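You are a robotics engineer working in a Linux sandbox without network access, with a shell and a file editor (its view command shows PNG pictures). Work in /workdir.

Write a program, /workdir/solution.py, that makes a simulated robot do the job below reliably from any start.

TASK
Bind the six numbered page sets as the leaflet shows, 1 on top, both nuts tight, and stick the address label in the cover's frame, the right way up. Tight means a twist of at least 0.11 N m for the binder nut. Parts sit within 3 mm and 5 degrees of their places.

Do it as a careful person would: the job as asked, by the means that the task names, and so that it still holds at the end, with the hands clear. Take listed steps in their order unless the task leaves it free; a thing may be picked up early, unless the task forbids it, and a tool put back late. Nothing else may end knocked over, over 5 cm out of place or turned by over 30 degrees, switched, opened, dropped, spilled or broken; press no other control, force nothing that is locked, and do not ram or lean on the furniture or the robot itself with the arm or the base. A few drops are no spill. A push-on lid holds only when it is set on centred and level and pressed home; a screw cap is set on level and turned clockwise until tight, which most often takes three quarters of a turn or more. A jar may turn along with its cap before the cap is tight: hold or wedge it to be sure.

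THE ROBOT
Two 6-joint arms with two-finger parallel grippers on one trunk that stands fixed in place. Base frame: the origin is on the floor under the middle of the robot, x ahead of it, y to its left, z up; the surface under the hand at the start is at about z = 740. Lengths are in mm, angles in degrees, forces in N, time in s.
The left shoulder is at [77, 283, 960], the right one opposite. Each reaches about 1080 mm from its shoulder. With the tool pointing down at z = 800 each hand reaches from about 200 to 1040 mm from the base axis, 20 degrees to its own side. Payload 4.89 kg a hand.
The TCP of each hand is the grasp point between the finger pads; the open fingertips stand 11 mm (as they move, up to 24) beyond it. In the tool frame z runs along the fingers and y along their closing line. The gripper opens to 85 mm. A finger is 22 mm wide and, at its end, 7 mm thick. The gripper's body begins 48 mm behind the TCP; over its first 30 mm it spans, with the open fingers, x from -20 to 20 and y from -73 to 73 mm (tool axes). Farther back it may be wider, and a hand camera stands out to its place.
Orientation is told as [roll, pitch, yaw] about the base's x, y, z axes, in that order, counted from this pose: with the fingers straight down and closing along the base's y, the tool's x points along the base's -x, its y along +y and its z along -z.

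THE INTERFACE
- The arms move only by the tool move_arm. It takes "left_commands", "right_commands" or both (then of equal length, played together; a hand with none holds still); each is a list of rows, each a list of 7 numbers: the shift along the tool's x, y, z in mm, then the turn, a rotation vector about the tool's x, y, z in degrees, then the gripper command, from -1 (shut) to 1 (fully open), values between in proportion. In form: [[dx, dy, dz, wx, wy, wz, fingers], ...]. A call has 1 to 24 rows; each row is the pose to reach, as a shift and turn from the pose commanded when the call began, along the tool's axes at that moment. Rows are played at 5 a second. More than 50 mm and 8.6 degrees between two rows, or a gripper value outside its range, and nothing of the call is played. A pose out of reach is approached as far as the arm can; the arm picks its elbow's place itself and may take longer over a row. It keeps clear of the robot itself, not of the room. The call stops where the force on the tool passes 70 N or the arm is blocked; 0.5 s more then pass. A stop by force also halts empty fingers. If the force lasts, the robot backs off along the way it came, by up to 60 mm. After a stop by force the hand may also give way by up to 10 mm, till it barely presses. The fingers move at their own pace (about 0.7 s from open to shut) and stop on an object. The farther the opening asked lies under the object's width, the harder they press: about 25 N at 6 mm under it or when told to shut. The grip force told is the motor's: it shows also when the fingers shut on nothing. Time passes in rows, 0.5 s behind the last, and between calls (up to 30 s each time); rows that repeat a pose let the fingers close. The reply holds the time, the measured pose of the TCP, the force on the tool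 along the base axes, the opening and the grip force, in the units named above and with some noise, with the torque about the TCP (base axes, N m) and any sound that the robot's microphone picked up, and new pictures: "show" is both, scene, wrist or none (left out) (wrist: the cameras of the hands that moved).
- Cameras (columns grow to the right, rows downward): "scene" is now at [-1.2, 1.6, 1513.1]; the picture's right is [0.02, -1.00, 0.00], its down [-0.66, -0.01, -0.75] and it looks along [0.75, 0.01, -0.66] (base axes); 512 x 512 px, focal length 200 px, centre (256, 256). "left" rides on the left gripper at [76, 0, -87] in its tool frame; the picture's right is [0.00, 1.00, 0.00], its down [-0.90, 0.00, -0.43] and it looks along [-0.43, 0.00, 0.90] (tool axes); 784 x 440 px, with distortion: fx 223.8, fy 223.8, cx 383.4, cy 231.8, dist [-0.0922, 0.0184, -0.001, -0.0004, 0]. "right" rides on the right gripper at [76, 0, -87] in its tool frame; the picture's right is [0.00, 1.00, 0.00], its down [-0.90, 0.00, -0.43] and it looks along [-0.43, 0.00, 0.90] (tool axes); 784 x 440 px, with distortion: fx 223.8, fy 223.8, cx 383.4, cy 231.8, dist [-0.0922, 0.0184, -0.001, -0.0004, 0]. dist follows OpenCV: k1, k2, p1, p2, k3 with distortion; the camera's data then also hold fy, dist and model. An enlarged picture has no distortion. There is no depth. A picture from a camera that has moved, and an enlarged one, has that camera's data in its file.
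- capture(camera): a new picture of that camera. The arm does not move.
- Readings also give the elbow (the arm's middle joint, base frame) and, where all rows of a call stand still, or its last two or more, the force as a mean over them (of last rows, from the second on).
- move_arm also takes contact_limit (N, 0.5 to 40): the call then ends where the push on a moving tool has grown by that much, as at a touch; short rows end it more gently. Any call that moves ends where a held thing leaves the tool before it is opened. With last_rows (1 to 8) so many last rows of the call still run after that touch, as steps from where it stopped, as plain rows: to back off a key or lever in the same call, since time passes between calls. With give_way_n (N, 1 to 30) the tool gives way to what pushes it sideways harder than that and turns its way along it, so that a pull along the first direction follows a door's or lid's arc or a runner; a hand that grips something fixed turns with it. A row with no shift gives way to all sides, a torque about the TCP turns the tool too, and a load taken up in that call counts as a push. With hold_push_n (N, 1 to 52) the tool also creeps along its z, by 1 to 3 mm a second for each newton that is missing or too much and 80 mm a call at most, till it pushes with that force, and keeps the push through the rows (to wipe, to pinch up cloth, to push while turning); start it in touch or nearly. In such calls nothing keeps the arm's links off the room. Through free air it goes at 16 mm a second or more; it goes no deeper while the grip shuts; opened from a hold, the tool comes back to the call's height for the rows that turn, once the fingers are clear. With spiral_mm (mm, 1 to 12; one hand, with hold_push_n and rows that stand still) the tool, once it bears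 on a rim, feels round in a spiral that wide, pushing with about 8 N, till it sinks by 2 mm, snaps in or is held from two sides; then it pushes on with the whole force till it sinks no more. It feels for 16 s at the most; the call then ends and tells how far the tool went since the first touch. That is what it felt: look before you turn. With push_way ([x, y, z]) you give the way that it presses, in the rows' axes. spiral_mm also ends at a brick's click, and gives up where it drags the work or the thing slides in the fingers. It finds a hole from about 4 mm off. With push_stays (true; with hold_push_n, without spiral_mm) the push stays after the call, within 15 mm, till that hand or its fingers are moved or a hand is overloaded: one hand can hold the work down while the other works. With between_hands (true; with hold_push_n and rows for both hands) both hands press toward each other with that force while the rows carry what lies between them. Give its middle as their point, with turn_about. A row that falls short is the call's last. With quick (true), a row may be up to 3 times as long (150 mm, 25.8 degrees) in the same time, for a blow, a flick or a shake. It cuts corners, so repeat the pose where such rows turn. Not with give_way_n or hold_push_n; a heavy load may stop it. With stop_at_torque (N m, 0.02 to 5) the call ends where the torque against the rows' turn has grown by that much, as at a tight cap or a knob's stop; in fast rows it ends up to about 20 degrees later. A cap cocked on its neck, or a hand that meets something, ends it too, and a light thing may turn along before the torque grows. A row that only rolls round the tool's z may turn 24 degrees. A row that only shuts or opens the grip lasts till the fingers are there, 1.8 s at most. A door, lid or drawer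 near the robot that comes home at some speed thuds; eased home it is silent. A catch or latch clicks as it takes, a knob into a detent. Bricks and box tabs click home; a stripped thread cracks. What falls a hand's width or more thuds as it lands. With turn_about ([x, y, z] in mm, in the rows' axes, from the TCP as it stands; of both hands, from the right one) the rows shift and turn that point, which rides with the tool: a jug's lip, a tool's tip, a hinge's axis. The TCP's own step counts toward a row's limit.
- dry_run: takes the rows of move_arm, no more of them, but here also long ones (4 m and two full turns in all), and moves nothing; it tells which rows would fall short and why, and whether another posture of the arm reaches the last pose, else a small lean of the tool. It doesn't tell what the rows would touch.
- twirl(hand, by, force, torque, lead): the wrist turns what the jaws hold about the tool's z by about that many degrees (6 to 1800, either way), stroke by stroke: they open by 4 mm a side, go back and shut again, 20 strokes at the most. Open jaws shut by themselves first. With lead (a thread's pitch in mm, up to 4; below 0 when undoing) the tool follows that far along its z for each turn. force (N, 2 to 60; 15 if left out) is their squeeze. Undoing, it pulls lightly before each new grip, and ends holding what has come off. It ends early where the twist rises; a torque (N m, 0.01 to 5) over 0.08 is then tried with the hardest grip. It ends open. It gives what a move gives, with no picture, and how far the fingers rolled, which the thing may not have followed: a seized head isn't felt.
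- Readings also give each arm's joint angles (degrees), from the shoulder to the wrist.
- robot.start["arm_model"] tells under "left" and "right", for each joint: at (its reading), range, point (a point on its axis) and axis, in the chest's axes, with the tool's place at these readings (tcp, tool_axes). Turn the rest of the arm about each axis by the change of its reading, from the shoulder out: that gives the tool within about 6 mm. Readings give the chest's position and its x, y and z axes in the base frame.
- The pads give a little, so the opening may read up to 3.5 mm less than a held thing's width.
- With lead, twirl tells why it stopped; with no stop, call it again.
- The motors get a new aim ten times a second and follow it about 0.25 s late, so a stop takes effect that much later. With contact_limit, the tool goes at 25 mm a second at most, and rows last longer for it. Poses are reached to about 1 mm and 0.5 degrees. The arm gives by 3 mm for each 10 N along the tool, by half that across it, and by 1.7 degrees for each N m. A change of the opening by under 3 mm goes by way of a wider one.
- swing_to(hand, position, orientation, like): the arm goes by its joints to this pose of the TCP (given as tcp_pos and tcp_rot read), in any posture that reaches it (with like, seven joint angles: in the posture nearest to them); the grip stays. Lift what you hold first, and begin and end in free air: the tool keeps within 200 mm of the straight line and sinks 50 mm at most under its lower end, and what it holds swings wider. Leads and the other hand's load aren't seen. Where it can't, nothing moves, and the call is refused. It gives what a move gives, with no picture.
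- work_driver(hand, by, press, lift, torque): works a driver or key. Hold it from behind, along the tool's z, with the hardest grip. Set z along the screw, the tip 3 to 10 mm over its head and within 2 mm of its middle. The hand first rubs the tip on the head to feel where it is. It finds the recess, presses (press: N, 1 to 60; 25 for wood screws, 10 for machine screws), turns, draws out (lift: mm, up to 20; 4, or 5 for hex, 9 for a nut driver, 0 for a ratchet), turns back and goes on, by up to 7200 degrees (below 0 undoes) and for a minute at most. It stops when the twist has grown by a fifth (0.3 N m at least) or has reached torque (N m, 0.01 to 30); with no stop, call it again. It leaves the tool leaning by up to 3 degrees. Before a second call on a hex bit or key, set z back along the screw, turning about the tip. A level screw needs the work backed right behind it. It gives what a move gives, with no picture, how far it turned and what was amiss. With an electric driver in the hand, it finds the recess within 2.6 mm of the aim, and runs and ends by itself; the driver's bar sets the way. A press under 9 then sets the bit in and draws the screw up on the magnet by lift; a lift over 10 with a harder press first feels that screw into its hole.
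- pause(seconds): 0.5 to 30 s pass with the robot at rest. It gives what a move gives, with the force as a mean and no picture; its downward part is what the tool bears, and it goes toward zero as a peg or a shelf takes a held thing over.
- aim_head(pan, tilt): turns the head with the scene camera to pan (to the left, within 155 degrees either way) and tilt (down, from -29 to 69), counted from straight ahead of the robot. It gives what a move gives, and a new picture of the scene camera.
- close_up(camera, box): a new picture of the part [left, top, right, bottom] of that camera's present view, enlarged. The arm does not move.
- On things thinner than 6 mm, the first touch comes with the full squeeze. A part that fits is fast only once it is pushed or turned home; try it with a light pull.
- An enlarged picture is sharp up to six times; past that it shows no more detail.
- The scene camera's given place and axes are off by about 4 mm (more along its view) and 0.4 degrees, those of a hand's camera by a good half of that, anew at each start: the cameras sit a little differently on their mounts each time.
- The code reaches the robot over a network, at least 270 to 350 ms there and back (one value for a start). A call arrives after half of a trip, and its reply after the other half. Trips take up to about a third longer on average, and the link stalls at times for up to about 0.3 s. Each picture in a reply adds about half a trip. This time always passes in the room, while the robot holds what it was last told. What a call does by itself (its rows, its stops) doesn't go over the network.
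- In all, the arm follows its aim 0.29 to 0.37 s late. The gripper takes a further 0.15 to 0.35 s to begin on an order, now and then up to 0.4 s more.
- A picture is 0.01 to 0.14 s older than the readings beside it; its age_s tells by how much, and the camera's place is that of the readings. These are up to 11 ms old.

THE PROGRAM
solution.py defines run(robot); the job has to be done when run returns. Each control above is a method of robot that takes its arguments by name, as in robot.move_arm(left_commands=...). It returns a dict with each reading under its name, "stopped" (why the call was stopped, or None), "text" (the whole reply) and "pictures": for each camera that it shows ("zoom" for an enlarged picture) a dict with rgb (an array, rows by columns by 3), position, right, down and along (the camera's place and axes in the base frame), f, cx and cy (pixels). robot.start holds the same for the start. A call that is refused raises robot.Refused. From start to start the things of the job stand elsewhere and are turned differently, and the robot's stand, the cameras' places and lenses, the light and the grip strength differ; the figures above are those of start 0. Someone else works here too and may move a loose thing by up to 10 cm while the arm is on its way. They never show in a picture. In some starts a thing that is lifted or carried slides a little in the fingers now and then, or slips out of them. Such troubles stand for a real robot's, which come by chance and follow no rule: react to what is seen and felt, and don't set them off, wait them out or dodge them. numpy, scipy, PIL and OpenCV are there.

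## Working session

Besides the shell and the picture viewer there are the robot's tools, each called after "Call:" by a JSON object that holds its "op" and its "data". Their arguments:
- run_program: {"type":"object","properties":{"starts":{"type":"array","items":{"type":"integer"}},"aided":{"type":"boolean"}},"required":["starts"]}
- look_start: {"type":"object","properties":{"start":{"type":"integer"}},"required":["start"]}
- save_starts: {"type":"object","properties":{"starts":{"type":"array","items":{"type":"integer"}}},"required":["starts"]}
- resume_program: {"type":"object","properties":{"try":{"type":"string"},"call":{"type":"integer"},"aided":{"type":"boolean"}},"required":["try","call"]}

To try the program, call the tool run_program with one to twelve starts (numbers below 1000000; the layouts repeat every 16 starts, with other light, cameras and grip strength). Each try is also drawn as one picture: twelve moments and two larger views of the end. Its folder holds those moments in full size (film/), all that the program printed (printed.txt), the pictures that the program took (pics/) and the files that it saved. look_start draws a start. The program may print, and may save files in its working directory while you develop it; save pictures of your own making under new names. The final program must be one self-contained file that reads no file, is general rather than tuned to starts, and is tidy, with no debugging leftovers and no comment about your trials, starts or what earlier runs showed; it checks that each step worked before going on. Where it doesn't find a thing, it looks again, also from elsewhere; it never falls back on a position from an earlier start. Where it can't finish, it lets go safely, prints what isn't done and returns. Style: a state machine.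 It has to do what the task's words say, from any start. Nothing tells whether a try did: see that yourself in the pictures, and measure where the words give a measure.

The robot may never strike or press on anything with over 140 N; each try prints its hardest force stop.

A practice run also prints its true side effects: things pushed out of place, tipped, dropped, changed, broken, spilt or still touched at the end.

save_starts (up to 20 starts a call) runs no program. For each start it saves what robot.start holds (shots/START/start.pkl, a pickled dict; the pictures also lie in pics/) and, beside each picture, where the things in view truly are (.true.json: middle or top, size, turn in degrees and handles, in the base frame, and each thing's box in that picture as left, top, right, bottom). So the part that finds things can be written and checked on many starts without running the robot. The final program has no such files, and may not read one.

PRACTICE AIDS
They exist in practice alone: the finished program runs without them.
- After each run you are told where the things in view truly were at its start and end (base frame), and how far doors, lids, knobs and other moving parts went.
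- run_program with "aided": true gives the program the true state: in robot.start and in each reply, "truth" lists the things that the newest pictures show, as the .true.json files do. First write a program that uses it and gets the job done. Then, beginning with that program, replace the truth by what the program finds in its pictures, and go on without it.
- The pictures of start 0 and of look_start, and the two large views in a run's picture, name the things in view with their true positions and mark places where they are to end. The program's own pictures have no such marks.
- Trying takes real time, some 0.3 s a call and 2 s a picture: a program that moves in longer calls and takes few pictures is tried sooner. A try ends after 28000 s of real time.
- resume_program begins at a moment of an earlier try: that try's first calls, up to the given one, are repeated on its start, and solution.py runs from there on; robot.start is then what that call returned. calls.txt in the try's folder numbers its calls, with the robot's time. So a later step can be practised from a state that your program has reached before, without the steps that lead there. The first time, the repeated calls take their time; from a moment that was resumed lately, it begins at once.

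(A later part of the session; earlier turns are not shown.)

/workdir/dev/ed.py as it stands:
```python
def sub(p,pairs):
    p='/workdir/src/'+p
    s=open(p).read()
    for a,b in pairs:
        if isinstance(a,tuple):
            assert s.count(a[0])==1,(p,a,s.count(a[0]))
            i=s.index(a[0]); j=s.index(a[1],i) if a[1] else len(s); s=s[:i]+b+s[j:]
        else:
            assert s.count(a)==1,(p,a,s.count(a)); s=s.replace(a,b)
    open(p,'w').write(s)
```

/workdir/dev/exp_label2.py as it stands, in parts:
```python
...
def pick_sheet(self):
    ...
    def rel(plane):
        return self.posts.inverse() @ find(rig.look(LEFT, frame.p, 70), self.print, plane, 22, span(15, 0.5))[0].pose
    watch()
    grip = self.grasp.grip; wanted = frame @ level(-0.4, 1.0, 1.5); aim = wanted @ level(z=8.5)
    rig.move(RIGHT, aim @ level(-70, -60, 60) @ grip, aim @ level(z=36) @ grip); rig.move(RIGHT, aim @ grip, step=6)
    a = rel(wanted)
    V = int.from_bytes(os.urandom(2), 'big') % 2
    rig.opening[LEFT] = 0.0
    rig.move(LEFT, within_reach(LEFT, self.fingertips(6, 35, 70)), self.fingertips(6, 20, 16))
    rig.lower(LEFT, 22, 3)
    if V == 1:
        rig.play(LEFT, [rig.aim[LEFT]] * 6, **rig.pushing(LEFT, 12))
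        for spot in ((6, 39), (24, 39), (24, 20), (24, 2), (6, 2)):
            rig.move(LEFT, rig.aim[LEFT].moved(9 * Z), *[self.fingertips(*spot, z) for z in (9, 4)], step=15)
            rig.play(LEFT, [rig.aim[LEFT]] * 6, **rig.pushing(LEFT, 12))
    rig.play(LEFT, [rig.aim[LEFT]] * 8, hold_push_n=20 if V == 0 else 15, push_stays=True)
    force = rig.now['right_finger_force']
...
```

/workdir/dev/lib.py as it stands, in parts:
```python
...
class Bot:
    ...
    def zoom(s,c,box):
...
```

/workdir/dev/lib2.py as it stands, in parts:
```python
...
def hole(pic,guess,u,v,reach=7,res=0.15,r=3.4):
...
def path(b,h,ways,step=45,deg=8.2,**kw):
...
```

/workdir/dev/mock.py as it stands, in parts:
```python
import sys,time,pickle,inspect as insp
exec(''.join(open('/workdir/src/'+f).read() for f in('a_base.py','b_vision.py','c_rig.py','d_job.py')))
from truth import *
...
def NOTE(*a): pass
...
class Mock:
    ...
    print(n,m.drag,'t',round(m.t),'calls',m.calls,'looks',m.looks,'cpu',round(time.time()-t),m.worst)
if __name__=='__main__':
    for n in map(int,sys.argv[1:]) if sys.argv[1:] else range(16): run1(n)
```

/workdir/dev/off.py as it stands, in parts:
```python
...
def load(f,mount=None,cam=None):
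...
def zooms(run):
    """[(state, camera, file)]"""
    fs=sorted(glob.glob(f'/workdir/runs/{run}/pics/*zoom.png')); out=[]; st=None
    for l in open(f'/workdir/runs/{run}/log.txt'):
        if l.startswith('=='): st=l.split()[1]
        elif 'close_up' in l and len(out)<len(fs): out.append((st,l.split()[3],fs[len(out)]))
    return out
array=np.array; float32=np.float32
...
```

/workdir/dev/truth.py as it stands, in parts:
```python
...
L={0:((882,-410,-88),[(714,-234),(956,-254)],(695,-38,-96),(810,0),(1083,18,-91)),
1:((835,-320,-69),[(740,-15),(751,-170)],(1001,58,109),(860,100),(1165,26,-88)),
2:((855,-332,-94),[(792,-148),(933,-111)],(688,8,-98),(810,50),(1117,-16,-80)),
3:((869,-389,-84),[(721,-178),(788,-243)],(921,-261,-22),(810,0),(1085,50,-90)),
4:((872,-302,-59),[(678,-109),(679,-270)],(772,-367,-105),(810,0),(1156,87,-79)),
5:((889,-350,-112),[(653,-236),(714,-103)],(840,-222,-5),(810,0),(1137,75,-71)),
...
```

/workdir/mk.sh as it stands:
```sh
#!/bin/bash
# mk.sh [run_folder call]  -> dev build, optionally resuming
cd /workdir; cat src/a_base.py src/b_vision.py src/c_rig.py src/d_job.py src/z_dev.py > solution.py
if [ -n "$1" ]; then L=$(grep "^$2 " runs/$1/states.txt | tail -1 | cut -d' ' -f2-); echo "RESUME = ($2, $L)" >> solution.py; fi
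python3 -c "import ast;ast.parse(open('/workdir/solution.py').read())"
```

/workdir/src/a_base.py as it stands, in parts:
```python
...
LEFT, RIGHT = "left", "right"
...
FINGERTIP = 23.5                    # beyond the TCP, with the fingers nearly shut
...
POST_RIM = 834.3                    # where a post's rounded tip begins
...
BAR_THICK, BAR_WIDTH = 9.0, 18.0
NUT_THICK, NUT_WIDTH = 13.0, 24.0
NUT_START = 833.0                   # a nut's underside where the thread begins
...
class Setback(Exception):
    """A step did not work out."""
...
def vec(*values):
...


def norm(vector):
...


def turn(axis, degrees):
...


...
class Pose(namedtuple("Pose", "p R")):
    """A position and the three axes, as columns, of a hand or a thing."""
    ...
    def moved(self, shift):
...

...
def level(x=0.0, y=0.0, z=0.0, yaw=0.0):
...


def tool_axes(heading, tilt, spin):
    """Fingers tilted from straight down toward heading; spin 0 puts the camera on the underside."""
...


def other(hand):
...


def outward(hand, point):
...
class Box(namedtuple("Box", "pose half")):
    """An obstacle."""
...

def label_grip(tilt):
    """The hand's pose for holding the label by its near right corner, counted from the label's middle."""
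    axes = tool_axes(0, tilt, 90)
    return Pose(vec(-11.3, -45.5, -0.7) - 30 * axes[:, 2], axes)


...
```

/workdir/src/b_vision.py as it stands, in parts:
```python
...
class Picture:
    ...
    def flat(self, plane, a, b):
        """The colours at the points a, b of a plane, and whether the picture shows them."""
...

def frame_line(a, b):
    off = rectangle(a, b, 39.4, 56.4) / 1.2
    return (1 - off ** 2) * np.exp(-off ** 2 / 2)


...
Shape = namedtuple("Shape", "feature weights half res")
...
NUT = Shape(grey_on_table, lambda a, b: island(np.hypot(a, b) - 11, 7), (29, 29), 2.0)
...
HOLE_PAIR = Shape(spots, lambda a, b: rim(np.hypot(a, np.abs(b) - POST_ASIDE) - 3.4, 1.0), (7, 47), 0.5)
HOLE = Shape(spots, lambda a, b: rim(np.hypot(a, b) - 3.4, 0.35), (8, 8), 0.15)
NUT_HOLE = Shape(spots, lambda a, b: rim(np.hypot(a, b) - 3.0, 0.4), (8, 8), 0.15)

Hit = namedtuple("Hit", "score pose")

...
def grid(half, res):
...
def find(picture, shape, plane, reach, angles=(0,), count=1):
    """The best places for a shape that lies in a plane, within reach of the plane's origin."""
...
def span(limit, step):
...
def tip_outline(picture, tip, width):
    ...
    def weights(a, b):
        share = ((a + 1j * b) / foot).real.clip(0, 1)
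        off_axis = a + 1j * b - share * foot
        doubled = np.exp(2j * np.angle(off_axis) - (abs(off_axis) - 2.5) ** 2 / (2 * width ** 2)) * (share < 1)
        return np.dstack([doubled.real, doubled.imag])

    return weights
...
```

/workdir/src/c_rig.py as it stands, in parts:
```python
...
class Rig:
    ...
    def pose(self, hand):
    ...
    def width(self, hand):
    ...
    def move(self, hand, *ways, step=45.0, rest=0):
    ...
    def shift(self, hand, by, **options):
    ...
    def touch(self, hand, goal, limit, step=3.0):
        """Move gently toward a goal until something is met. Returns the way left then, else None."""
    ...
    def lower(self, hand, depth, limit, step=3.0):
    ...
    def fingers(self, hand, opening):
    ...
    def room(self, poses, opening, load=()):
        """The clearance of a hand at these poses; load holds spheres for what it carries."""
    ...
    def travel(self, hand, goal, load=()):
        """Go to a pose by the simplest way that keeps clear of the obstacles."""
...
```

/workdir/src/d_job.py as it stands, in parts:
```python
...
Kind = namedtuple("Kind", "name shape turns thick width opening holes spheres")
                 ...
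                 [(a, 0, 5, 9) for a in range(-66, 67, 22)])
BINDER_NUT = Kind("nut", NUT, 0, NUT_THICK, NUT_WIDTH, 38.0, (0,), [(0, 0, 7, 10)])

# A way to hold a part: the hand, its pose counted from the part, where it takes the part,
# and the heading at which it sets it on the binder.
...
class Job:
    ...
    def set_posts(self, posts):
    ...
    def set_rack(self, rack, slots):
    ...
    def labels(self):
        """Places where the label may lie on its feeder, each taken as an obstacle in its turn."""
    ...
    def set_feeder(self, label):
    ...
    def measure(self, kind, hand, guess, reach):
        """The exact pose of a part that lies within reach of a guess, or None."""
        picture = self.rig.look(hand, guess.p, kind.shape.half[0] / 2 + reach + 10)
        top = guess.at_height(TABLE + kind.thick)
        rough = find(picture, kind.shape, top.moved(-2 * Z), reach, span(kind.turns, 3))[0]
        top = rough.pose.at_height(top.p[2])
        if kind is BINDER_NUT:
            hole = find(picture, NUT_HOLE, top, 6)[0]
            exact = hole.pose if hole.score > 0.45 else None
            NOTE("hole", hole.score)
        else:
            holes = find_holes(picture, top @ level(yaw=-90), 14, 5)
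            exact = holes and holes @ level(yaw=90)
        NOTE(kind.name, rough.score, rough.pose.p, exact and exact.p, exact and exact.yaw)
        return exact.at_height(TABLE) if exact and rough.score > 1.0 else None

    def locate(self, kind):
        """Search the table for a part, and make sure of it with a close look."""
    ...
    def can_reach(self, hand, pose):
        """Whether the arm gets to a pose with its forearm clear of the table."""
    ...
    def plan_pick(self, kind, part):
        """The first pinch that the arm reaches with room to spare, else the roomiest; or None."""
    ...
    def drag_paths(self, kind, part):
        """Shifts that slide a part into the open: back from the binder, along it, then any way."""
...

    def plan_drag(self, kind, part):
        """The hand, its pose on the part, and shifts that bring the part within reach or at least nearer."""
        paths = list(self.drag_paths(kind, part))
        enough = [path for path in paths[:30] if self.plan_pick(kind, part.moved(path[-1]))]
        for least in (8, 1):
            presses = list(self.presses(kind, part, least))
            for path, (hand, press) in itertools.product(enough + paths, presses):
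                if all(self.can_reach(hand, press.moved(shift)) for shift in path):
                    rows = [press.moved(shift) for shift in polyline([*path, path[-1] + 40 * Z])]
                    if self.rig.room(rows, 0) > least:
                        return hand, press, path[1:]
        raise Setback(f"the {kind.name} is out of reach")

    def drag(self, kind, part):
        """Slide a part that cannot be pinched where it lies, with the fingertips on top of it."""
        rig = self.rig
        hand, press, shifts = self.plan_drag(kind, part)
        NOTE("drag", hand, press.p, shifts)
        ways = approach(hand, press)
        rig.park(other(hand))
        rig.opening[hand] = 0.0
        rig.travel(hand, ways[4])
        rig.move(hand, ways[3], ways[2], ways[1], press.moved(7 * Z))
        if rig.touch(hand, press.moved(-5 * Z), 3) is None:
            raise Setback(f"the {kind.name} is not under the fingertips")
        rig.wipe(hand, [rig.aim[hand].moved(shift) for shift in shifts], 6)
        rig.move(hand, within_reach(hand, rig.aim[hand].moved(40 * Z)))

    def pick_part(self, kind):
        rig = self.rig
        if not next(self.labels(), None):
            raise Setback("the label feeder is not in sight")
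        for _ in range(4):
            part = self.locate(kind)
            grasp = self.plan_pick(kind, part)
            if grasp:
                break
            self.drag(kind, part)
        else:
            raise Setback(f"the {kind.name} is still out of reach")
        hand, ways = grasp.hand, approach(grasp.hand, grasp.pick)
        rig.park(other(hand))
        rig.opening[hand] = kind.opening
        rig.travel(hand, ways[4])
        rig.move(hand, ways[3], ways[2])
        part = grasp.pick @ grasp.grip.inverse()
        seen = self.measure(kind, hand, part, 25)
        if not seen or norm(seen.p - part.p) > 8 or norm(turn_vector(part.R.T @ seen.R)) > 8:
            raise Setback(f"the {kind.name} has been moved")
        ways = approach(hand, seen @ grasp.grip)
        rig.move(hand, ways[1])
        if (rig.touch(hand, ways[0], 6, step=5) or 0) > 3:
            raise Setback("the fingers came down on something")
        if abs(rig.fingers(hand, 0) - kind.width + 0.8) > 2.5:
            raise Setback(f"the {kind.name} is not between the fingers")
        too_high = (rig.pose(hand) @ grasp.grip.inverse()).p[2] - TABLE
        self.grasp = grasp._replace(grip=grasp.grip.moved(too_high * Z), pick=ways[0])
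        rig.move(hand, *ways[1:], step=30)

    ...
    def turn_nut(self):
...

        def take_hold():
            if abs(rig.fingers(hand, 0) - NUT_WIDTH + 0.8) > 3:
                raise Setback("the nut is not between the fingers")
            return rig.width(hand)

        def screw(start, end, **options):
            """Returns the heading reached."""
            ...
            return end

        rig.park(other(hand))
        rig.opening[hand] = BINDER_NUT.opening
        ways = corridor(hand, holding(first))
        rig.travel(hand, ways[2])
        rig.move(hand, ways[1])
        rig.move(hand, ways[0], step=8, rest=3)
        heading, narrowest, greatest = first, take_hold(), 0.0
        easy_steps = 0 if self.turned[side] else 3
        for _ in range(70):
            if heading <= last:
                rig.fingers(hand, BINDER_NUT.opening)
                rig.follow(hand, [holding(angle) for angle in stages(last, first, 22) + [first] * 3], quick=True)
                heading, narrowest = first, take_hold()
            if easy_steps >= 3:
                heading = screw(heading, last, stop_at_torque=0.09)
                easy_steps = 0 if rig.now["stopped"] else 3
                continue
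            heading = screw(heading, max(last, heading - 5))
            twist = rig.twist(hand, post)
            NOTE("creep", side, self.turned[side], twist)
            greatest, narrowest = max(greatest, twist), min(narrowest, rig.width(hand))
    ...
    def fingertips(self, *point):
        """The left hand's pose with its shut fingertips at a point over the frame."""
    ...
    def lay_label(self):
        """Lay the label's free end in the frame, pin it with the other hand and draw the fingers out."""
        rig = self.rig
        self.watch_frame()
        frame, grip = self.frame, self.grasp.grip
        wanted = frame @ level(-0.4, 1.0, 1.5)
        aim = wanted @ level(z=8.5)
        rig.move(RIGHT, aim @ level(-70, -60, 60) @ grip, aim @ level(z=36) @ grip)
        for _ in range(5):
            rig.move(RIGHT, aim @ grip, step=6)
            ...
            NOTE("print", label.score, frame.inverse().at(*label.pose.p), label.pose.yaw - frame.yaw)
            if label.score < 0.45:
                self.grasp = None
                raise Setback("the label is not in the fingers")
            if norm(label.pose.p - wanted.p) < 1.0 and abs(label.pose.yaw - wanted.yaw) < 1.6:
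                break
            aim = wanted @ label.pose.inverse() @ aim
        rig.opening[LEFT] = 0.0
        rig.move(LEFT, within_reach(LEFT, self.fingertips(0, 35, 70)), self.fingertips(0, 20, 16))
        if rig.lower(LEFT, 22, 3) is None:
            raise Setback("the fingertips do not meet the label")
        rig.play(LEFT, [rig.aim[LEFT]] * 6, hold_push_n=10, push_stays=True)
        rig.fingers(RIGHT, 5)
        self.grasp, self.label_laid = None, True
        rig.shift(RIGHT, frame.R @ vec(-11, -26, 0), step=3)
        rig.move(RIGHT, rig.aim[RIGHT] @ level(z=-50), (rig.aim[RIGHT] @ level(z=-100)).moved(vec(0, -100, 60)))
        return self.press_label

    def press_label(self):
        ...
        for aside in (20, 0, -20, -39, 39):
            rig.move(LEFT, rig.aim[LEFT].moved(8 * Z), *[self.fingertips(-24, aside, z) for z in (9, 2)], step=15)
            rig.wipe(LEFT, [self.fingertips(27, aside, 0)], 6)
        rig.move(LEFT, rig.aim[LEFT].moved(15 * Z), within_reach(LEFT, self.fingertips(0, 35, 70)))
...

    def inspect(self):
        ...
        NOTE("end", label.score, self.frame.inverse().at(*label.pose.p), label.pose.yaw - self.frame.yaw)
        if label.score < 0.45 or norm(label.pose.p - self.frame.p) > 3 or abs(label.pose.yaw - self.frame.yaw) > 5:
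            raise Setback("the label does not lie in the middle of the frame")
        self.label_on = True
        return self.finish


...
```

```bash
cd /workdir; cat > /tmp/e.py <<'EOF'
import sys; sys.path.insert(0,'/workdir/dev')
from ed import sub
sub('d_job.py',[
("wanted = frame @ level(-0.4, 1.0, 1.5)","wanted = frame @ level(0, 0.6, 1.5)"),
("self.fingertips(0, 35, 70)), self.fingertips(0, 20, 16))","self.fingertips(6, 35, 70)), self.fingertips(6, 20, 16))"),
("[rig.aim[LEFT]] * 6, hold_push_n=10, push_stays=True","[rig.aim[LEFT]] * 8, hold_push_n=20, push_stays=True"),
("vec(-11, -26, 0), step=3)","vec(-11, -26, 0), step=1.2)"),
("""            rig.move(LEFT, rig.aim[LEFT].moved(8 * Z), *[self.fingertips(-24, aside, z) for z in (9, 2)], step=15)
""","""            rig.shift(LEFT, 14 * Z)
            rig.move(LEFT, *[self.fingertips(-24, aside, z) for z in (9, 2)], step=15)
"""),
("""        if label.score < 0.45 or norm(label.pose.p - self.frame.p) > 3 or abs(label.pose.yaw - self.frame.yaw) > 5:
            raise Setback("the label does not lie in the middle of the frame")
        self.label_on = True
""","""        if label.score < 0.45:
            raise Setback("the label does not lie flat in the frame")
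        self.label_on = norm(label.pose.p - self.frame.p) < 3 and abs(label.pose.yaw - self.frame.yaw) < 5
        if not self.label_on:
            print("The label is stuck off the frame's middle.")
"""),
])
EOF
python3 /tmp/e.py; ./mk.sh; cat dev/exp_flip.py; grep -l "tilt\| 180 \[" runs/0{3,2}*/log.txt 2>/dev/null | head -3; grep -E "T binder nut .* (1[6-8][0-9]) \[" runs/*/log.txt | awk -F: '{print $1}' | uniq -c
```

```text
def truth_of(rig, name, near):
    r = rig.robot.capture(camera=RIGHT); NCALL[0] += 1
    ts = [t for t in r['truth'] if t['name'] == name]
    t = min(ts, key=lambda t: norm(vec(*t['centre'])[:2] - near[:2])); NOTE('truth', t['centre'], t['yaw'], t['tilt']); return t
def pick_sheet(self):
    rig = self.rig; hand = RIGHT
    if hasattr(self, 'did'): return None
    self.did = True
    seven = any(t['name'] == 'address label' and t['centre'][0] < 800 for t in rig.robot.start['truth'])
    p = vec(778, -123, 740) if seven else vec(715, -287, 740)
    rig.visit(hand, p, -150, 220, 27); part = self.measure(BINDER_NUT, hand, level(*p), 45)
    head = outward(hand, part.p)
    at = level(*part.p, 90 if seven else head)
    rig.opening[hand] = 38.0
    ways = approach(hand, at @ pinch(0, 0)); rig.travel(hand, ways[2]); rig.move(hand, ways[1]); rig.touch(hand, ways[0], 6, step=5)
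    rig.fingers(hand, 0); rig.call('pause', seconds=1); NOTE('shut', rig.now['right_finger_force'], rig.width(hand)); rig.fingers(hand, 38.0)
    for f in (60, 30):
        r = rig.call('twirl', hand=hand, by=-30, force=f, lead=-0.8); NOTE('twirl', f, r['right_finger_force'], r['right_width'], r['right_tcp_pos'], r['text'].split('\n')[-4:], r['stopped'])
        r = rig.call('pause', seconds=2); NOTE('after', r['right_finger_force'], r['right_width'])
        rig.aim[hand] = rig.pose(hand); rig.opening[hand] = 0.0; rig.move(hand, ways[0].moved(1 * Z)); NOTE('after move', rig.now['right_finger_force'], rig.width(hand)); rig.fingers(hand, 38.0)
    rig.move(hand, ways[2])
    if seven: return None
    for k in range(2):
        t = truth_of(rig, 'binder nut', p); c = vec(*t['centre']); c[2] = 746.5 if t['tilt'] < 20 or t['tilt'] > 160 else 751
        def tool(tilt, c):
            axes = tool_axes(head, tilt, 0); return Pose(c + 2.5 * Z - 19 * axes[:, 2], axes)
        a = tool(36, c)
        rig.move(hand, tool(36, c + 60 * Z)); rig.move(hand, tool(36, c + 12 * Z)); rig.touch(hand, a, 5); rig.fingers(hand, 0)
        rig.move(hand, tool(36, c + 40 * Z)); rig.move(hand, tool(0, c + 40 * Z), tool(-52, c + 40 * Z)); rig.lower(hand, 50, 3); rig.fingers(hand, 38.0)
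        rig.shift(hand, 60 * Z); rig.move(hand, tool(0, c + 70 * Z))
    t = truth_of(rig, 'binder nut', p)
    if t['tilt'] < 160: return None
    part = self.measure(BINDER_NUT, hand, level(*t['centre'][:2], 740), 25)
    self.locate = lambda kind: part
    self.pick_part(BINDER_NUT)
    self.sheets_on, self.bar_on = 7, True
    def gauge():
        hand, grip, _, heading = self.grasp
        ways = corridor(hand, self.seat(BINDER_NUT, heading).at_height(COVER_TOP).moved(-45 * X) @ grip)
        rig.travel(hand, ways[3], spheres_at(grip.inverse(), BINDER_NUT)); rig.move(hand, ways[2], ways[0].moved(34 * Z)); return grip
    self.gauge_nut = gauge
    self.set_nut()
    self.turned[-1] = 10 * 360 - 700
    global NUT_START
    NUT_START += 0.8 * self.turned[-1] / 360
    try: self.turn_nut()
    except Setback as e: NOTE(e)
    return None
Job.pick_sheet = pick_sheet
runs/034_start0/log.txt
runs/034_start3/log.txt
runs/034_start7/log.txt
      1 runs/038_start12/log.txt
      3 runs/040_start12/log.txt
      3 runs/040_start60/log.txt
```

```bash
cd /workdir; for r in 040_start12 040_start60; do awk '/after move/{c++} c>=2' runs/$r/log.txt | grep -vE "T (red|orange|yellow|green|blue|purple|front|clamp|leaf|label f|addr|post)|pause|832.0, -223" | cut -c1-150 | head -48; echo; done | head -75; ls runs/040_start12/pics | tail -8;  grep -n "T binder nut" runs/038_start12/log.txt | tail -5
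```

```text
   # after move 41.7 24.1
48 104.8 r 2 [715.2, -287.5, 766.1] [-0.1, -0.2, 11.4] F [-0.5, 0.5, -0.9] T [-0.04, 0.0, 0.0] w 38.4 0.0 
      T binder nut (716.0, -288.0, 746.0) 141.0 0 [740.0, 753.0]
49 106.2 r 2 [714.4, -287.3, 821.4] [-0.2, -0.3, 11.4] F [0.4, 0.2, 0.4] T [0.03, 0.01, 0.0] w 38.4 0.1 
   # truth [716.0, -288.0, 746.0] 141.0 0
51 108.8 r 5 [704.6, -290.1, 824.8] [-0.3, -36.0, 11.4] F [-0.4, 0.1, -0.9] T [-0.01, 0.02, 0.01] w 38.4 0.0 
52 110.3 r 2 [704.8, -290.2, 776.6] [-0.2, -36.0, 11.4] F [0.2, 0.1, 0.8] T [-0.02, -0.03, 0.0] w 38.4 0.0 
53 112.4 r 5 [705.2, -290.1, 764.7] [-0.2, -36.0, 11.4] F [-0.1, -0.4, 0.0] T [0.0, 0.01, -0.02] w 38.4 0.0 
54 114.2 r 2 [705.0, -290.0, 765.9] [-0.1, -36.1, 11.9] F [-0.9, 0.9, 2.6] T [0.02, -0.05, 0.03] w 23.8 42.1 
      T binder nut (716.0, -288.0, 747.0) 141.0 1 [740.0, 753.0]
55 115.5 r 1 [705.0, -290.2, 804.1] [-0.2, -36.0, 11.9] F [0.2, -0.8, 0.0] T [0.01, 0.03, 0.02] w 23.8 42.0 
      T binder nut (716.0, -288.0, 785.0) 141.0 1 [778.0, 792.0]
56 119.0 r 12 [730.2, -285.2, 801.5] [0.1, 51.9, 11.5] F [-0.3, -0.4, 0.4] T [-0.01, 0.0, 0.03] w 23.8 42.2 
      T binder nut (712.0, -289.0, 789.0) 102.0 88 [772.0, 806.0]
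57 122.8 r 17 [731.0, -285.1, 764.3] [0.1, 52.0, 11.5] F [0.5, 1.1, 1.4] T [0.01, 0.01, 0.01] w 23.8 42.3 stopped in row 15 (right hand): the force on
      T binder nut (713.0, -289.0, 752.0) 102.0 88 [735.0, 769.0]
58 124.7 r 2 [731.0, -285.1, 764.4] [0.1, 51.9, 11.5] F [-0.2, 0.3, -0.6] T [-0.01, 0.0, -0.02] w 37.6 0.1 
      T binder nut (712.0, -285.0, 751.0) 101.0 90 [735.0, 767.0]
59 126.4 r 2 [730.4, -284.6, 824.4] [0.1, 51.8, 11.5] F [0.7, 0.8, 0.3] T [0.02, 0.03, 0.03] w 37.6 0.0 
60 129.0 r 7 [716.6, -288.7, 838.6] [0.2, -0.1, 11.3] F [0.4, 0.9, 0.1] T [0.0, 0.05, 0.01] w 37.6 0.1 
   # truth [712.0, -285.0, 751.0] 101.0 90
62 131.6 r 5 [700.9, -287.3, 829.4] [-0.1, -36.0, 11.6] F [0.1, -0.2, 0.2] T [-0.04, -0.02, 0.01] w 37.6 0.1 
63 133.1 r 2 [701.1, -286.4, 781.0] [0.0, -36.0, 11.6] F [-0.6, -0.3, -0.4] T [-0.01, 0.02, -0.02] w 37.6 0.0 
64 135.2 r 5 [700.8, -287.3, 768.4] [0.0, -36.0, 11.6] F [-0.5, 0.2, 0.4] T [-0.01, -0.01, 0.0] w 37.6 0.1 
65 137.1 r 2 [700.8, -287.3, 768.3] [0.0, -36.0, 11.6] F [0.4, -0.5, 0.1] T [0.03, -0.01, 0.0] w 21.9 41.5 
66 138.3 r 1 [702.0, -287.4, 808.5] [0.0, -36.0, 11.6] F [0.0, 0.3, 0.7] T [0.01, -0.01, -0.01] w 21.9 41.4 
      T binder nut (713.0, -285.0, 791.0) 101.0 90 [776.0, 807.0]
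67 141.8 r 12 [727.0, -282.1, 806.0] [0.3, 51.9, 11.8] F [-0.1, -0.7, -0.1] T [0.0, -0.02, -0.07] w 21.9 42.0 
      T binder nut (711.0, -286.0, 793.0) 79.0 178 [786.0, 801.0]
68 146.0 r 17 [726.3, -282.5, 763.5] [0.0, 52.0, 11.5] F [0.5, 0.8, -0.3] T [0.0, 0.07, 0.01] w 21.9 41.8 stopped in row 17 (right hand): the force on
      T binder nut (710.0, -286.0, 751.0) 79.0 178 [744.0, 758.0]
69 147.8 r 2 [726.1, -282.6, 763.4] [0.0, 52.0, 11.6] F [-0.1, -0.8, -0.2] T [0.02, 0.04, 0.04] w 38.1 0.0 
      T binder nut (711.0, -286.0, 746.0) 79.0 180 [740.0, 753.0]
70 149.4 r 2 [726.6, -281.7, 823.5] [0.0, 51.9, 11.5] F [0.3, -0.1, -0.2] T [0.01, 0.0, -0.01] w 38.1 0.1 
71 151.8 r 7 [712.2, -284.9, 842.8] [0.3, 0.0, 11.5] F [-0.7, 0.2, 0.4] T [-0.03, 0.01, 0.02] w 38.1 0.1 
   # truth [711.0, -286.0, 746.0] 79.0 180
74 153.8 close_up right [712.3, -284.9, 842.6] [0.2, 0.0, 11.5]
   # hole 0.458
   # nut 1.943 [ 709.38 -286.15  751.  ] [ 710.47 -285.9   753.  ] 0.0
75 157.8 r 11 [559.7, -419.4, 1220.6] [0.0, -0.2, 0.1] F [-1.5, -0.2, 0.6] T [-0.01, -0.02, -0.01] w 38.1 0.1 
76 157.8 close_up scene
77 157.8 close_up scene
78 157.8 close_up scene
79 157.8 close_up scene
   # candidate 0.76 [ 879.43 -253.12  816.  ] 0.0
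80 163.3 r 9 [699.4, -287.9, 916.5] [-0.3, -9.7, 11.5] F [0.2, 0.2, -0.2] T [0.0, 0.02, 0.0] w 38.1 0.0 
81 165.0 r 3 [699.6, -288.2, 822.3] [-0.2, -9.8, 11.5] F [0.1, 0.5, 0.0] T [-0.01, 0.0, 0.0] w 38.1 0.0 
83 166.4 close_up right [699.8, -288.3, 821.9] [-0.2, -9.8, 11.5]

   # after move 42.0 22.8
48 103.8 r 2 [715.7, -286.0, 765.9] [-0.2, 0.1, 11.5] F [0.2, 0.2, 0.0] T [0.01, 0.01, -0.01] w 38.2 0.0 
      T binder nut (717.0, -286.0, 746.0) 125.0 0 [740.0, 753.0]
49 105.2 r 2 [716.1, -288.0, 820.2] [-0.2, 0.1, 11.5] F [-0.5, 0.3, 0.0] T [0.02, 0.01, 0.01] w 38.2 0.0 
   # truth [717.0, -286.0, 746.0] 125.0 0
51 107.7 r 5 [705.6, -288.9, 824.8] [-0.1, -35.8, 11.4] F [-0.9, 0.3, -0.8] T [-0.02, 0.03, 0.0] w 38.2 0.0 
52 109.0 r 2 [706.0, -287.3, 775.8] [-0.1, -35.7, 11.4] F [-0.5, 0.1, 0.9] T [0.01, 0.0, 0.04] w 38.2 0.0 
53 110.8 r 4 [706.1, -288.4, 765.4] [0.0, -35.8, 11.4] F [-0.8, -0.3, 0.3] T [0.02, 0.03, 0.0] w 38.2 0.0 
54 113.0 r 2 [705.7, -287.9, 765.9] [-0.1, -36.3, 11.4] F [-0.6, 0.5, 3.0] T [0.07, -0.04, 0.04] w 22.2 41.9 
      T binder nut (717.0, -286.0, 747.0) 124.0 0 [740.0, 753.0]
55 114.2 r 1 [706.7, -287.2, 804.0] [-0.2, -36.2, 11.4] F [-1.3, 0.4, -0.3] T [0.01, 0.01, 0.02] w 22.2 41.4 
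      T binder nut (717.0, -285.0, 785.0) 124.0 0 [778.0, 791.0]
56 117.6 r 12 [730.6, -282.6, 801.7] [0.3, 52.1, 11.9] F [-0.7, -0.3, -0.2] T [0.02, -0.01, 0.01] w 22.2 42.1 
      T binder nut (712.0, -286.0, 790.0) 102.0 88 [775.0, 806.0]
57 121.5 r 17 [731.1, -283.7, 763.4] [0.3, 52.1, 11.8] F [-0.4, -0.2, 0.7] T [0.02, 0.02, -0.01] w 22.2 41.4 stopped in row 15 (right hand): the force
      T binder nut (712.0, -288.0, 752.0) 102.0 88 [736.0, 768.0]
58 123.3 r 2 [732.1, -283.7, 763.4] [0.3, 52.0, 11.8] F [-0.5, 0.6, -0.6] T [0.03, -0.04, -0.02] w 38.3 0.1 
      T binder nut (714.0, -287.0, 751.0) 102.0 90 [735.0, 767.0]
59 124.8 r 2 [731.9, -284.5, 823.2] [0.2, 52.0, 11.8] F [-0.2, -0.2, -0.5] T [0.02, -0.03, -0.01] w 38.3 0.0 
60 127.1 r 7 [717.2, -286.0, 838.2] [0.2, 0.0, 11.6] F [-0.7, 0.0, -0.4] T [0.05, 0.01, 0.0] w 38.3 0.0 
   # truth [714.0, -287.0, 751.0] 102.0 90
62 129.6 r 5 [702.1, -288.3, 830.0] [0.1, -36.1, 11.5] F [-0.3, 0.9, 0.2] T [0.02, 0.0, 0.02] w 38.3 0.0 
63 131.0 r 2 [702.6, -289.7, 779.7] [0.1, -36.1, 11.5] F [-0.5, 0.4, -0.2] T [0.01, -0.01, 0.04] w 38.3 0.0 
64 132.8 r 4 [703.5, -288.6, 769.2] [0.1, -36.1, 11.5] F [-0.4, -0.4, -0.1] T [-0.01, -0.02, -0.02] w 38.3 0.0 
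65 134.7 r 2 [703.4, -288.7, 769.2] [0.1, -36.1, 11.5] F [-0.3, 0.0, -1.0] T [-0.03, 0.0, 0.0] w 22.2 42.2 
66 135.9 r 1 [702.5, -290.9, 809.3] [0.2, -36.0, 11.5] F [0.8, -0.5, 0.1] T [0.04, 0.01, -0.01] w 22.2 41.9 
097_zoom.json
097_zoom.png
098_zoom.json
098_zoom.png
099_zoom.json
099_zoom.png
104_zoom.json
104_zoom.png
77:      T binder nut (873.0, 10.0, 834.0) 84.0 0 [828.0, 841.0]
85:      T binder nut (874.0, 10.0, 835.0) 84.0 0 [828.0, 841.0]
87:      T binder nut (873.0, 10.0, 835.0) 84.0 0 [828.0, 841.0]
91:      T binder nut (873.0, 10.0, 835.0) 83.0 0 [828.0, 841.0]
94:      T binder nut (874.0, 10.0, 835.0) 83.0 0 [828.0, 841.0]
```

```bash
cd /workdir/dev; grep -h "# hole " ../runs/0{37,39,41}_start*/log.txt | awk '{b=int($3*20)/20; h[b]++} END{for(k in h) printf "%s:%s\n", k, h[k]}' | sort -n | tr '\n' ' '; echo; grep -E "T binder nut" ../runs/0[23]*/log.txt | awk '$9>30' | awk -F: '{print $1}' | uniq -c
cat > t45.py <<'EOF'
from off import *
import re
def samples(runs):
    for run in runs:
        fs=sorted(glob.glob(f'/workdir/runs/{run}/pics/*zoom.png')); k=-1; cam=None; hs=None
        for l in open(f'/workdir/runs/{run}/log.txt'):
            if 'close_up' in l: k+=1; cam=l.split()[3]
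            m=re.match(r'\s+# hole (\S+)',l)
            if m: hs=float(m[1])
            m=re.match(r'\s+# nut (\d\S+) \[(.*?)\]',l)
            if m and k<len(fs): yield run,cam,fs[k],hs,float(m[1]),np.array(m[2].split(),float)
if __name__=='__main__':
    runs=[r.split('/')[-1] for r in sorted(glob.glob('/workdir/runs/03[4-9]_*')+glob.glob('/workdir/runs/04[01]_*'))]
    S=list(samples(runs)); pickle=__import__('pickle'); pickle.dump(S,open('nuts.pkl','wb'))
    low=[s for s in S if s[3]<0.7]; print(len(S),len(low))
    tiles=[]
    for run,cam,f,hs,rs,p in low[:22]+S[:2]:
        pic=load(f,cam=cam); c,_=pic.flat(level(*p[:2],753),*grid((22,22),0.3)); im=(np.exp(c-c.max())**0.7*255).astype(np.uint8).copy()
        cv2.putText(im,'%s %.2f %.1f'%(run.replace('start',''),hs,rs),(2,12),0,0.4,(255,255,0)); tiles.append(im)
    while len(tiles)%8: tiles.append(tiles[0]*0)
    Image.fromarray(np.vstack([np.hstack(tiles[i:i+8]) for i in range(0,len(tiles),8)])).save('/tmp/nuts.png')
EOF
timeout 500 python3 t45.py
```

```text
0.65:4 0.7:4 0.75:6 0.8:7 0.85:32 0.9:51 
      1 ../runs/038_start12/log.txtTraceback (most recent call last):
  File "/workdir/dev/t45.py", line 15, in <module>
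    low=[s for s in S if s[3]<0.7]; print(len(S),len(low))
                         ^^^^^^^^
TypeError: '<' not supported between instances of 'NoneType' and 'float'
```

View /tmp/nuts.png

```text
The path /tmp/nuts.png does not exist. Please provide a valid path.
```

```bash
cd /workdir/dev; sed -i 's/S=list(samples(runs));/S=[s for s in samples(runs) if s[3] is not None];/' t45.py; timeout 500 python3 t45.py
```

```text
110 7
```

View /tmp/nuts.png

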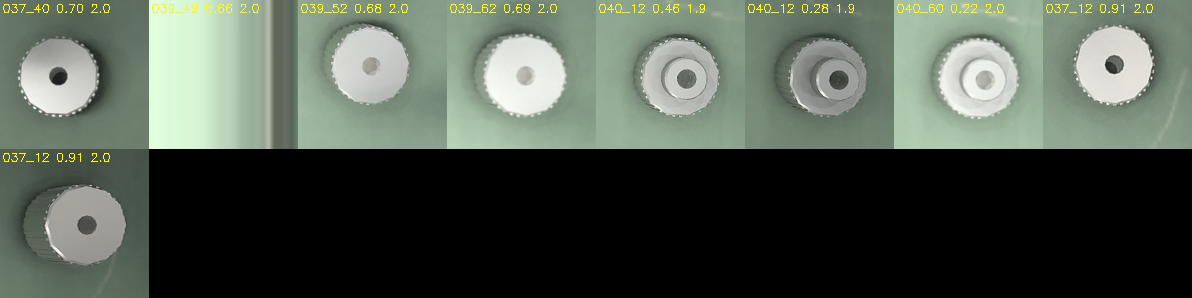

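```bash
cd /workdir/dev; cat > t46.py <<'EOF'
from off import *
import pickle
S=pickle.load(open('nuts.pkl','rb'))
def circle(radius,width=0.2):
    def weights(a,b):
        doubled=np.exp(2j*np.arctan2(b,a)-(np.hypot(a,b)-radius)**2/(2*width**2)); return np.dstack([doubled.real,doubled.imag])
    return weights
R=[]
for run,cam,f,hs,rs,p in S:
    pic=load(f,cam=cam); top=level(*p[:2],753)
    sc=[find(pic,Shape(edges,circle(r),(9,9),0.2),top,6)[0] for r in (6.0,6.5,7.0)]
    h=find(pic,Shape(edges,circle(3.0),(9,9),0.2),top,6)[0]
    R.append([hs,h.score]+[s.score for s in sc])
    if run.startswith('040') : print(run,hs,round(h.score,2),[round(s.score,2) for s in sc],sc[1].pose.p-p)
R=np.array(R); up=R[R[:,0]>0.6]; print(up.min(0),np.median(up,0),up.max(0))
EOF
timeout 550 python3 t46.py
```

```text
040_start12 0.911 2.9 [0.58, 0.51, 0.82] [ 3.02 -4.65  2.  ]
040_start12 0.458 3.43 [2.32, 1.81, 1.47] [4.31 0.75 2.  ]
040_start12 0.282 3.38 [2.15, 1.84, 1.25] [5.42 1.58 2.  ]
040_start55 0.926 1.79 [0.53, 0.55, 0.78] [-2.37  3.21  2.  ]
040_start60 0.905 2.01 [0.41, 0.53, 0.64] [ 4.26 -4.94  2.  ]
040_start60 0.217 2.52 [2.05, 1.82, 1.39] [4.54 1.92 2.  ]
[0.66 0.   0.   0.   0.  ] [0.9  1.99 0.5  0.54 0.76] [0.94 3.16 0.71 0.73 0.99]
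```

```bash
cd /workdir; cat > /tmp/e.py <<'EOF'
import sys; sys.path.insert(0,'/workdir/dev')
from ed import sub
sub('b_vision.py',[
("""def frame_line(a, b):""",'''def round_edge(offset, radius, width):
    """Weights for the edges that run round a centre, from each point's offset as a complex number."""
    doubled = np.exp(2j * np.angle(offset) - (abs(offset) - radius) ** 2 / (2 * width ** 2))
    return np.dstack([doubled.real, doubled.imag])


def frame_line(a, b):'''),
("""(8, 8), 0.15)

Hit =""","""(8, 8), 0.15)
NUT_COLLAR = Shape(edges, lambda a, b: round_edge(a + 1j * b, 6.0, 0.2), (9, 9), 0.2)

Hit ="""),
("""        off_axis = a + 1j * b - share * foot
        doubled = np.exp(2j * np.angle(off_axis) - (abs(off_axis) - 2.5) ** 2 / (2 * width ** 2)) * (share < 1)
        return np.dstack([doubled.real, doubled.imag])
""","""        return round_edge(a + 1j * b - share * foot, 2.5, width) * (share < 1)[..., None]
"""),
])
sub('a_base.py',[("""def label_grip(tilt):""",'''def rolling(point, heading, tilt):
    """The hand's pose for rolling a nut over about a point between the fingertips."""
    axes = tool_axes(heading, tilt, 0)
    return Pose(point - (FINGERTIP - 4.5) * axes[:, 2], axes)


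def label_grip(tilt):''')])
sub('d_job.py',[
('''"""The exact pose of a part that lies within reach of a guess, or None."""''','''"""The exact pose of a part within reach of a guess, or None. An overturned nut's z points down."""'''),
("""            hole = find(picture, NUT_HOLE, top, 6)[0]
            exact = hole.pose if hole.score > 0.45 else None
            NOTE("hole", hole.score)
""","""            collar, hole = (find(picture, shape, top, 7)[0] for shape in (NUT_COLLAR, NUT_HOLE))
            exact = collar.pose @ OVERTURNED if collar.score > 1.3 else hole.pose if hole.score > 0.45 else None
            NOTE("hole", hole.score, collar.score)
"""),
("""BINDER_NUT = Kind("nut", NUT, 0, NUT_THICK, NUT_WIDTH, 38.0, (0,), [(0, 0, 7, 10)])
""","""BINDER_NUT = Kind("nut", NUT, 0, NUT_THICK, NUT_WIDTH, 38.0, (0,), [(0, 0, 7, 10)])
OVERTURNED = Pose(np.zeros(3), turn(X, 180))
"""),
(("    def pick_part(self, kind):","        hand, ways = grasp.hand, approach"),
'''    def turn_over(self, nut):
        """Roll an overturned nut onto its rim and then onto its collar. Returns whether there is room for that."""
        rig, tilts = self.rig, np.linspace(36, -54, 7)
        for hand, aside in itertools.product((RIGHT, LEFT), sorted(span(165, 15), key=abs)):
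            heading = outward(hand, nut.p) + aside
            poses = [rolling(nut.p + rise * Z, heading, tilt) for rise in (10, 70) for tilt in tilts]
            if all(self.can_reach(hand, pose) for pose in poses) and rig.room(poses, BINDER_NUT.opening) > 10:
                break
        else:
            return False
        rig.park(other(hand))
        rig.opening[hand] = BINDER_NUT.opening
        rig.travel(hand, poses[len(tilts)])
        for offset in (vec(0, 0, 10), vec(-6.5, 0, 14.5)):
            point = nut.p + turn(Z, heading) @ offset
            rig.move(hand, rolling(point + 14 * Z, heading, tilts[0]))
            rig.touch(hand, rolling(point, heading, tilts[0]), 5)
            self.take_hold(hand, BINDER_NUT)
            rig.move(hand, *[rolling(point + 30 * Z, heading, tilt) for tilt in tilts])
            rig.lower(hand, 40, 3)
            rig.fingers(hand, BINDER_NUT.opening)
            rig.move(hand, *[rolling(point + 60 * Z, heading, tilt) for tilt in tilts[::-1]])
        return True

    def take_hold(self, hand, kind):
        """Shut the fingers on a part. Returns their opening."""
        if abs(self.rig.fingers(hand, 0) - kind.width + 0.8) > 2.5:
            raise Setback(f"the {kind.name} is not between the fingers")
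        return self.rig.width(hand)

    def find_grasp(self, kind):
        """Find a part, and bring it upright and within reach if need be. Returns a way to pinch it."""
        for _ in range(5):
            part = self.locate(kind)
            if part.R[2, 2] > 0:
                grasp = self.plan_pick(kind, part)
                if grasp:
                    return grasp
                self.drag(kind, part)
            elif not self.turn_over(part):
                self.drag(kind, part @ OVERTURNED)
        raise Setback(f"the {kind.name} is still out of reach")

    def pick_part(self, kind):
        rig = self.rig
        if not next(self.labels(), None):
            raise Setback("the label feeder is not in sight")
        grasp = self.find_grasp(kind)
'''),
("""        if abs(rig.fingers(hand, 0) - kind.width + 0.8) > 2.5:
            raise Setback(f"the {kind.name} is not between the fingers")
        too_high""","""        self.take_hold(hand, kind)
        too_high"""),
("""        def take_hold():
            if abs(rig.fingers(hand, 0) - NUT_WIDTH + 0.8) > 3:
                raise Setback("the nut is not between the fingers")
            return rig.width(hand)

""",""),
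("first, take_hold(), 0.0","first, self.take_hold(hand, BINDER_NUT), 0.0"),
("heading, narrowest = first, take_hold()","heading, narrowest = first, self.take_hold(hand, BINDER_NUT)"),
])
sub('a_base.py',[("NUT_THICK, NUT_WIDTH = 13.0, 24.0","NUT_THICK, NUT_WIDTH = 13.0, 23.5")])
EOF
python3 /tmp/e.py; ./mk.sh; cd dev; cat > t47.py <<'EOF'
from off import *
import mock
Job=mock.Job
from collections import Counter
class Stop(Exception): pass
rng=np.random.default_rng(0); C=Counter()
for n in range(16):
    lab,nuts,bar,B,lf=L[n]; m=mock.Mock(n); j=m.job=Job(m); rig=j.rig; ML=mock.level
    j.sheets_on=7; j.bar_on=True; j.set_posts(ML(B[0]+62,B[1],POST_RIM)); j.set_rack(ML(B[0]-120,B[1]+290,800),[0]); j.set_feeder(ML(lab[0],lab[1],816,lab[2]+90))
    rig.obstacles['leaflet']=mock.Box(ML(lf[0],lf[1],740,lf[2]+90)@ML(-96)@mock.Pose(vec(60,0,128),turn(Y,20)),vec(15,215,145))
    def park(*a): raise Stop
    rig.park=park; out=[]
    for p in nuts:
        try: j.turn_over(ML(*p,740)); ok=False
        except Stop: ok=True
        if not ok:
            try:
                h,press,sh=j.plan_drag(mock.BINDER_NUT,ML(*p,740))
                try: j.turn_over(ML(*p,740).moved(sh[-1])); ok='drag-no'
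                except Stop: ok='drag-ok'
            except mock.Setback: ok='nodrag'
        out.append((p,ok)); C[ok]+=1
    print(n,out)
print(C)
EOF
timeout 580 python3 t47.py
```

```text
0 [((714, -234), True), ((956, -254), 'drag-no')]
1 [((740, -15), 'drag-no'), ((751, -170), True)]
2 [((792, -148), 'drag-no'), ((933, -111), 'drag-no')]
3 [((721, -178), 'drag-no'), ((788, -243), 'drag-no')]
4 [((678, -109), 'drag-no'), ((679, -270), True)]
5 [((653, -236), True), ((714, -103), 'drag-no')]
6 [((826, -108), 'drag-no'), ((849, -242), 'drag-no')]
7 [((726, -78), 'drag-no'), ((778, -123), 'drag-no')]
8 [((722, -109), 'drag-no'), ((889, -136), 'drag-no')]
9 [((752, -391), True), ((816, -231), 'drag-no')]
10 [((765, -377), 'drag-no'), ((843, -450), 'drag-no')]
11 [((722, -148), 'drag-no'), ((788, -271), 'drag-no')]
12 [((715, -287), True), ((832, -223), 'drag-no')]
13 [((846, -174), 'drag-no'), ((850, -261), 'drag-no')]
14 [((702, -345), True), ((807, -263), 'drag-no')]
15 [((771, -440), 'drag-no'), ((771, -378), 'drag-no')]
Counter({'drag-no': 25, True: 7})
```

```bash
cd /workdir; cat > /tmp/e.py <<'EOF'
import sys; sys.path.insert(0,'/workdir/dev')
from ed import sub
sub('d_job.py',[
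(("    def plan_drag(self, kind, part):","        for least in (8, 1):"),
'''    def plan_drag(self, kind, part, plan):
        """The hand, its pose on the part, and shifts that bring the part to where a plan works, or at least nearer."""
        paths = list(self.drag_paths(kind, part))
        enough = list(itertools.islice((path for path in paths if plan(kind, part.moved(path[-1]))), 10))
'''),
('''    def drag(self, kind, part):
        """Slide a part that cannot be pinched where it lies, with the fingertips on top of it."""''','''    def drag(self, kind, part, plan):
        """Slide a part that cannot be handled where it lies, with the fingertips on top of it."""'''),
("self.plan_drag(kind, part)\n","self.plan_drag(kind, part, plan)\n"),
(("    def turn_over(self, nut):","        rig.park(other(hand))\n        rig.opening[hand] = BINDER_NUT.opening\n        rig.travel(hand, poses["),
'''    def plan_rolls(self, kind, nut):
        """The hand and the heading with which there is room to roll a nut over, or None."""
        for hand, aside in itertools.product((RIGHT, LEFT), sorted(span(165, 15), key=abs)):
            heading = outward(hand, nut.p) + aside
            poses = [rolling(nut.p + rise * Z, heading, tilt) for rise in (10, 70) for tilt in ROLL_TILTS]
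            if all(self.can_reach(hand, pose) for pose in poses) and self.rig.room(poses, kind.opening) > 10:
                return hand, heading
        return None

    def turn_over(self, nut, hand, heading):
        """Roll an overturned nut onto its rim and then onto its collar."""
        rig, tilts = self.rig, ROLL_TILTS
'''),
("rig.travel(hand, poses[len(tilts)])","rig.travel(hand, rolling(nut.p + 70 * Z, heading, tilts[0]))"),
("""for tilt in tilts[::-1]])
        return True
""","""for tilt in tilts[::-1]])
"""),
(("            if part.R[2, 2] > 0:","        raise Setback(f\"the {kind.name} is still out"),
'''            upright = part.R[2, 2] > 0
            plan, part = (self.plan_pick, part) if upright else (self.plan_rolls, part @ OVERTURNED)
            way = plan(kind, part)
            if not way:
                self.drag(kind, part, plan)
            elif upright:
                return way
            else:
                self.turn_over(part, *way)
'''),
("OVERTURNED = Pose(np.zeros(3), turn(X, 180))\n","OVERTURNED = Pose(np.zeros(3), turn(X, 180))\nROLL_TILTS = range(36, -55, -15)    # the hand's tilts as it rolls a nut by a quarter turn\n"),
])
EOF
python3 /tmp/e.py; ./mk.sh; cd dev; python3 - <<'EOF'
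s=open('t47.py').read()
i=s.index("    def park(*a)"); 
s=s[:i]+'''    out=[]; import time; K=mock.BINDER_NUT
    for p in nuts:
        t=time.time(); ok=j.plan_rolls(K,ML(*p,740))
        if not ok:
            try:
                h,press,sh=j.plan_drag(K,ML(*p,740),j.plan_rolls); ok=('drag',h,sh[-1][:2].round(),bool(j.plan_rolls(K,ML(*p,740).moved(sh[-1]))))
            except mock.Setback: ok='nodrag'
        out.append((p,ok,round(time.time()-t)))
    print(n,out,flush=True)
'''
open('t47.py','w').write(s)
EOF
timeout 580 python3 t47.py
```

```text
0 [((714, -234), ('right', np.float64(-14.124053494777424)), 0), ((956, -254), ('drag', 'right', array([-150.,    0.]), True), 17)]
1 [((740, -15), ('drag', 'right', array([-54.,  45.]), True), 5), ((751, -170), ('right', np.float64(-130.1101547505997)), 0)]
2 [((792, -148), ('drag', 'right', array([-70.,   0.]), True), 3), ((933, -111), ('drag', 'right', array([-141.,  -51.]), True), 20)]
3 [((721, -178), ('drag', 'right', array([-66.,  24.]), True), 2), ((788, -243), ('drag', 'right', array([-54.,  45.]), True), 3)]
4 [((678, -109), ('drag', 'right', array([-35., -61.]), True), 5), ((679, -270), ('right', np.float64(28.621696318313905)), 0)]
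5 [((653, -236), ('right', np.float64(17.238420318716173)), 0), ((714, -103), ('drag', 'right', array([-70.,   0.]), True), 5)]
6 [((826, -108), ('drag', 'right', array([-35., -61.]), True), 5), ((849, -242), ('drag', 'right', array([-84.,  71.]), True), 8)]
7 [((726, -78), ('drag', 'right', array([-66., -24.]), True), 7), ((778, -123), ('drag', 'right', array([-110.,    0.]), True), 9)]
8 [((722, -109), ('drag', 'right', array([-70.,   0.]), True), 8), ((889, -136), ('drag', 'right', array([-150.,    0.]), True), 10)]
9 [((752, -391), ('right', np.float64(77.39971953760984)), 0), ((816, -231), ('drag', 'right', array([-66.,  24.]), True), 3)]
10 [((765, -377), ('drag', 'right', array([-70.,   0.]), True), 4), ((843, -450), ('drag', 'right', array([-66.,  24.]), True), 9)]
11 [((722, -148), ('drag', 'right', array([-35.,  61.]), True), 8), ((788, -271), ('drag', 'right', array([-54.,  45.]), True), 12)]
12 [((715, -287), ('right', np.float64(-33.52194658972414)), 0), ((832, -223), ('drag', 'right', array([-110.,    0.]), True), 7)]
13 [((846, -174), ('drag', 'right', array([-54., -45.]), True), 10), ((850, -261), ('drag', 'right', array([-54.,  45.]), True), 7)]
14 [((702, -345), ('right', np.float64(6.663229622120631)), 0), ((807, -263), ('drag', 'right', array([-66., -24.]), True), 6)]
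15 [((771, -440), ('drag', 'right', array([-54.,  45.]), True), 3), ((771, -378), ('drag', 'right', array([-66.,  24.]), True), 4)]
```

```bash
cd /workdir; cat > dev/exp_flip.py <<'EOF'

def pick_sheet(self):
    rig = self.rig; K = BINDER_NUT
    if hasattr(self, 'did'): return None
    self.did = True
    next(self.labels()); part = self.locate(K); where = [part.p]
    cands = self.candidates
    def near(shape, height, angles, least):
        for g in cands(shape, height, angles, least):
            if norm((g.p - where[0])[:2]) < 45: where[0] = g.p; yield g
    self.candidates = near
    wipe = rig.wipe
    def wiping(hand, ways, force):
        where[0] = where[0] + ways[-1].p - rig.aim[hand].p; NOTE('EXPECT', where[0]); wipe(hand, ways, force)
    rig.wipe = wiping
    for _ in range(3):
        way = self.plan_rolls(K, part)
        if way: break
        self.drag(K, part, self.plan_rolls); part = self.locate(K); NOTE('DRAGGED', part.p)
    self.turn_over(part, *way)
    part = self.locate(K); NOTE('FLIPPED', part.p, part.R[2, 2])
    if part.R[2, 2] > 0: return None
    self.drag(K, part @ OVERTURNED, self.plan_rolls)
    g = self.find_grasp(K); NOTE('RESULT', g.pick.p)
    return None
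Job.pick_sheet = pick_sheet
EOF
./mk.sh; (cd dev; timeout 500 python3 mock.py 0 1 2 7 10 12 2>&1 | cut -c1-60); cat dev/exp_flip.py >> solution.py
```

```text
(no output)
```

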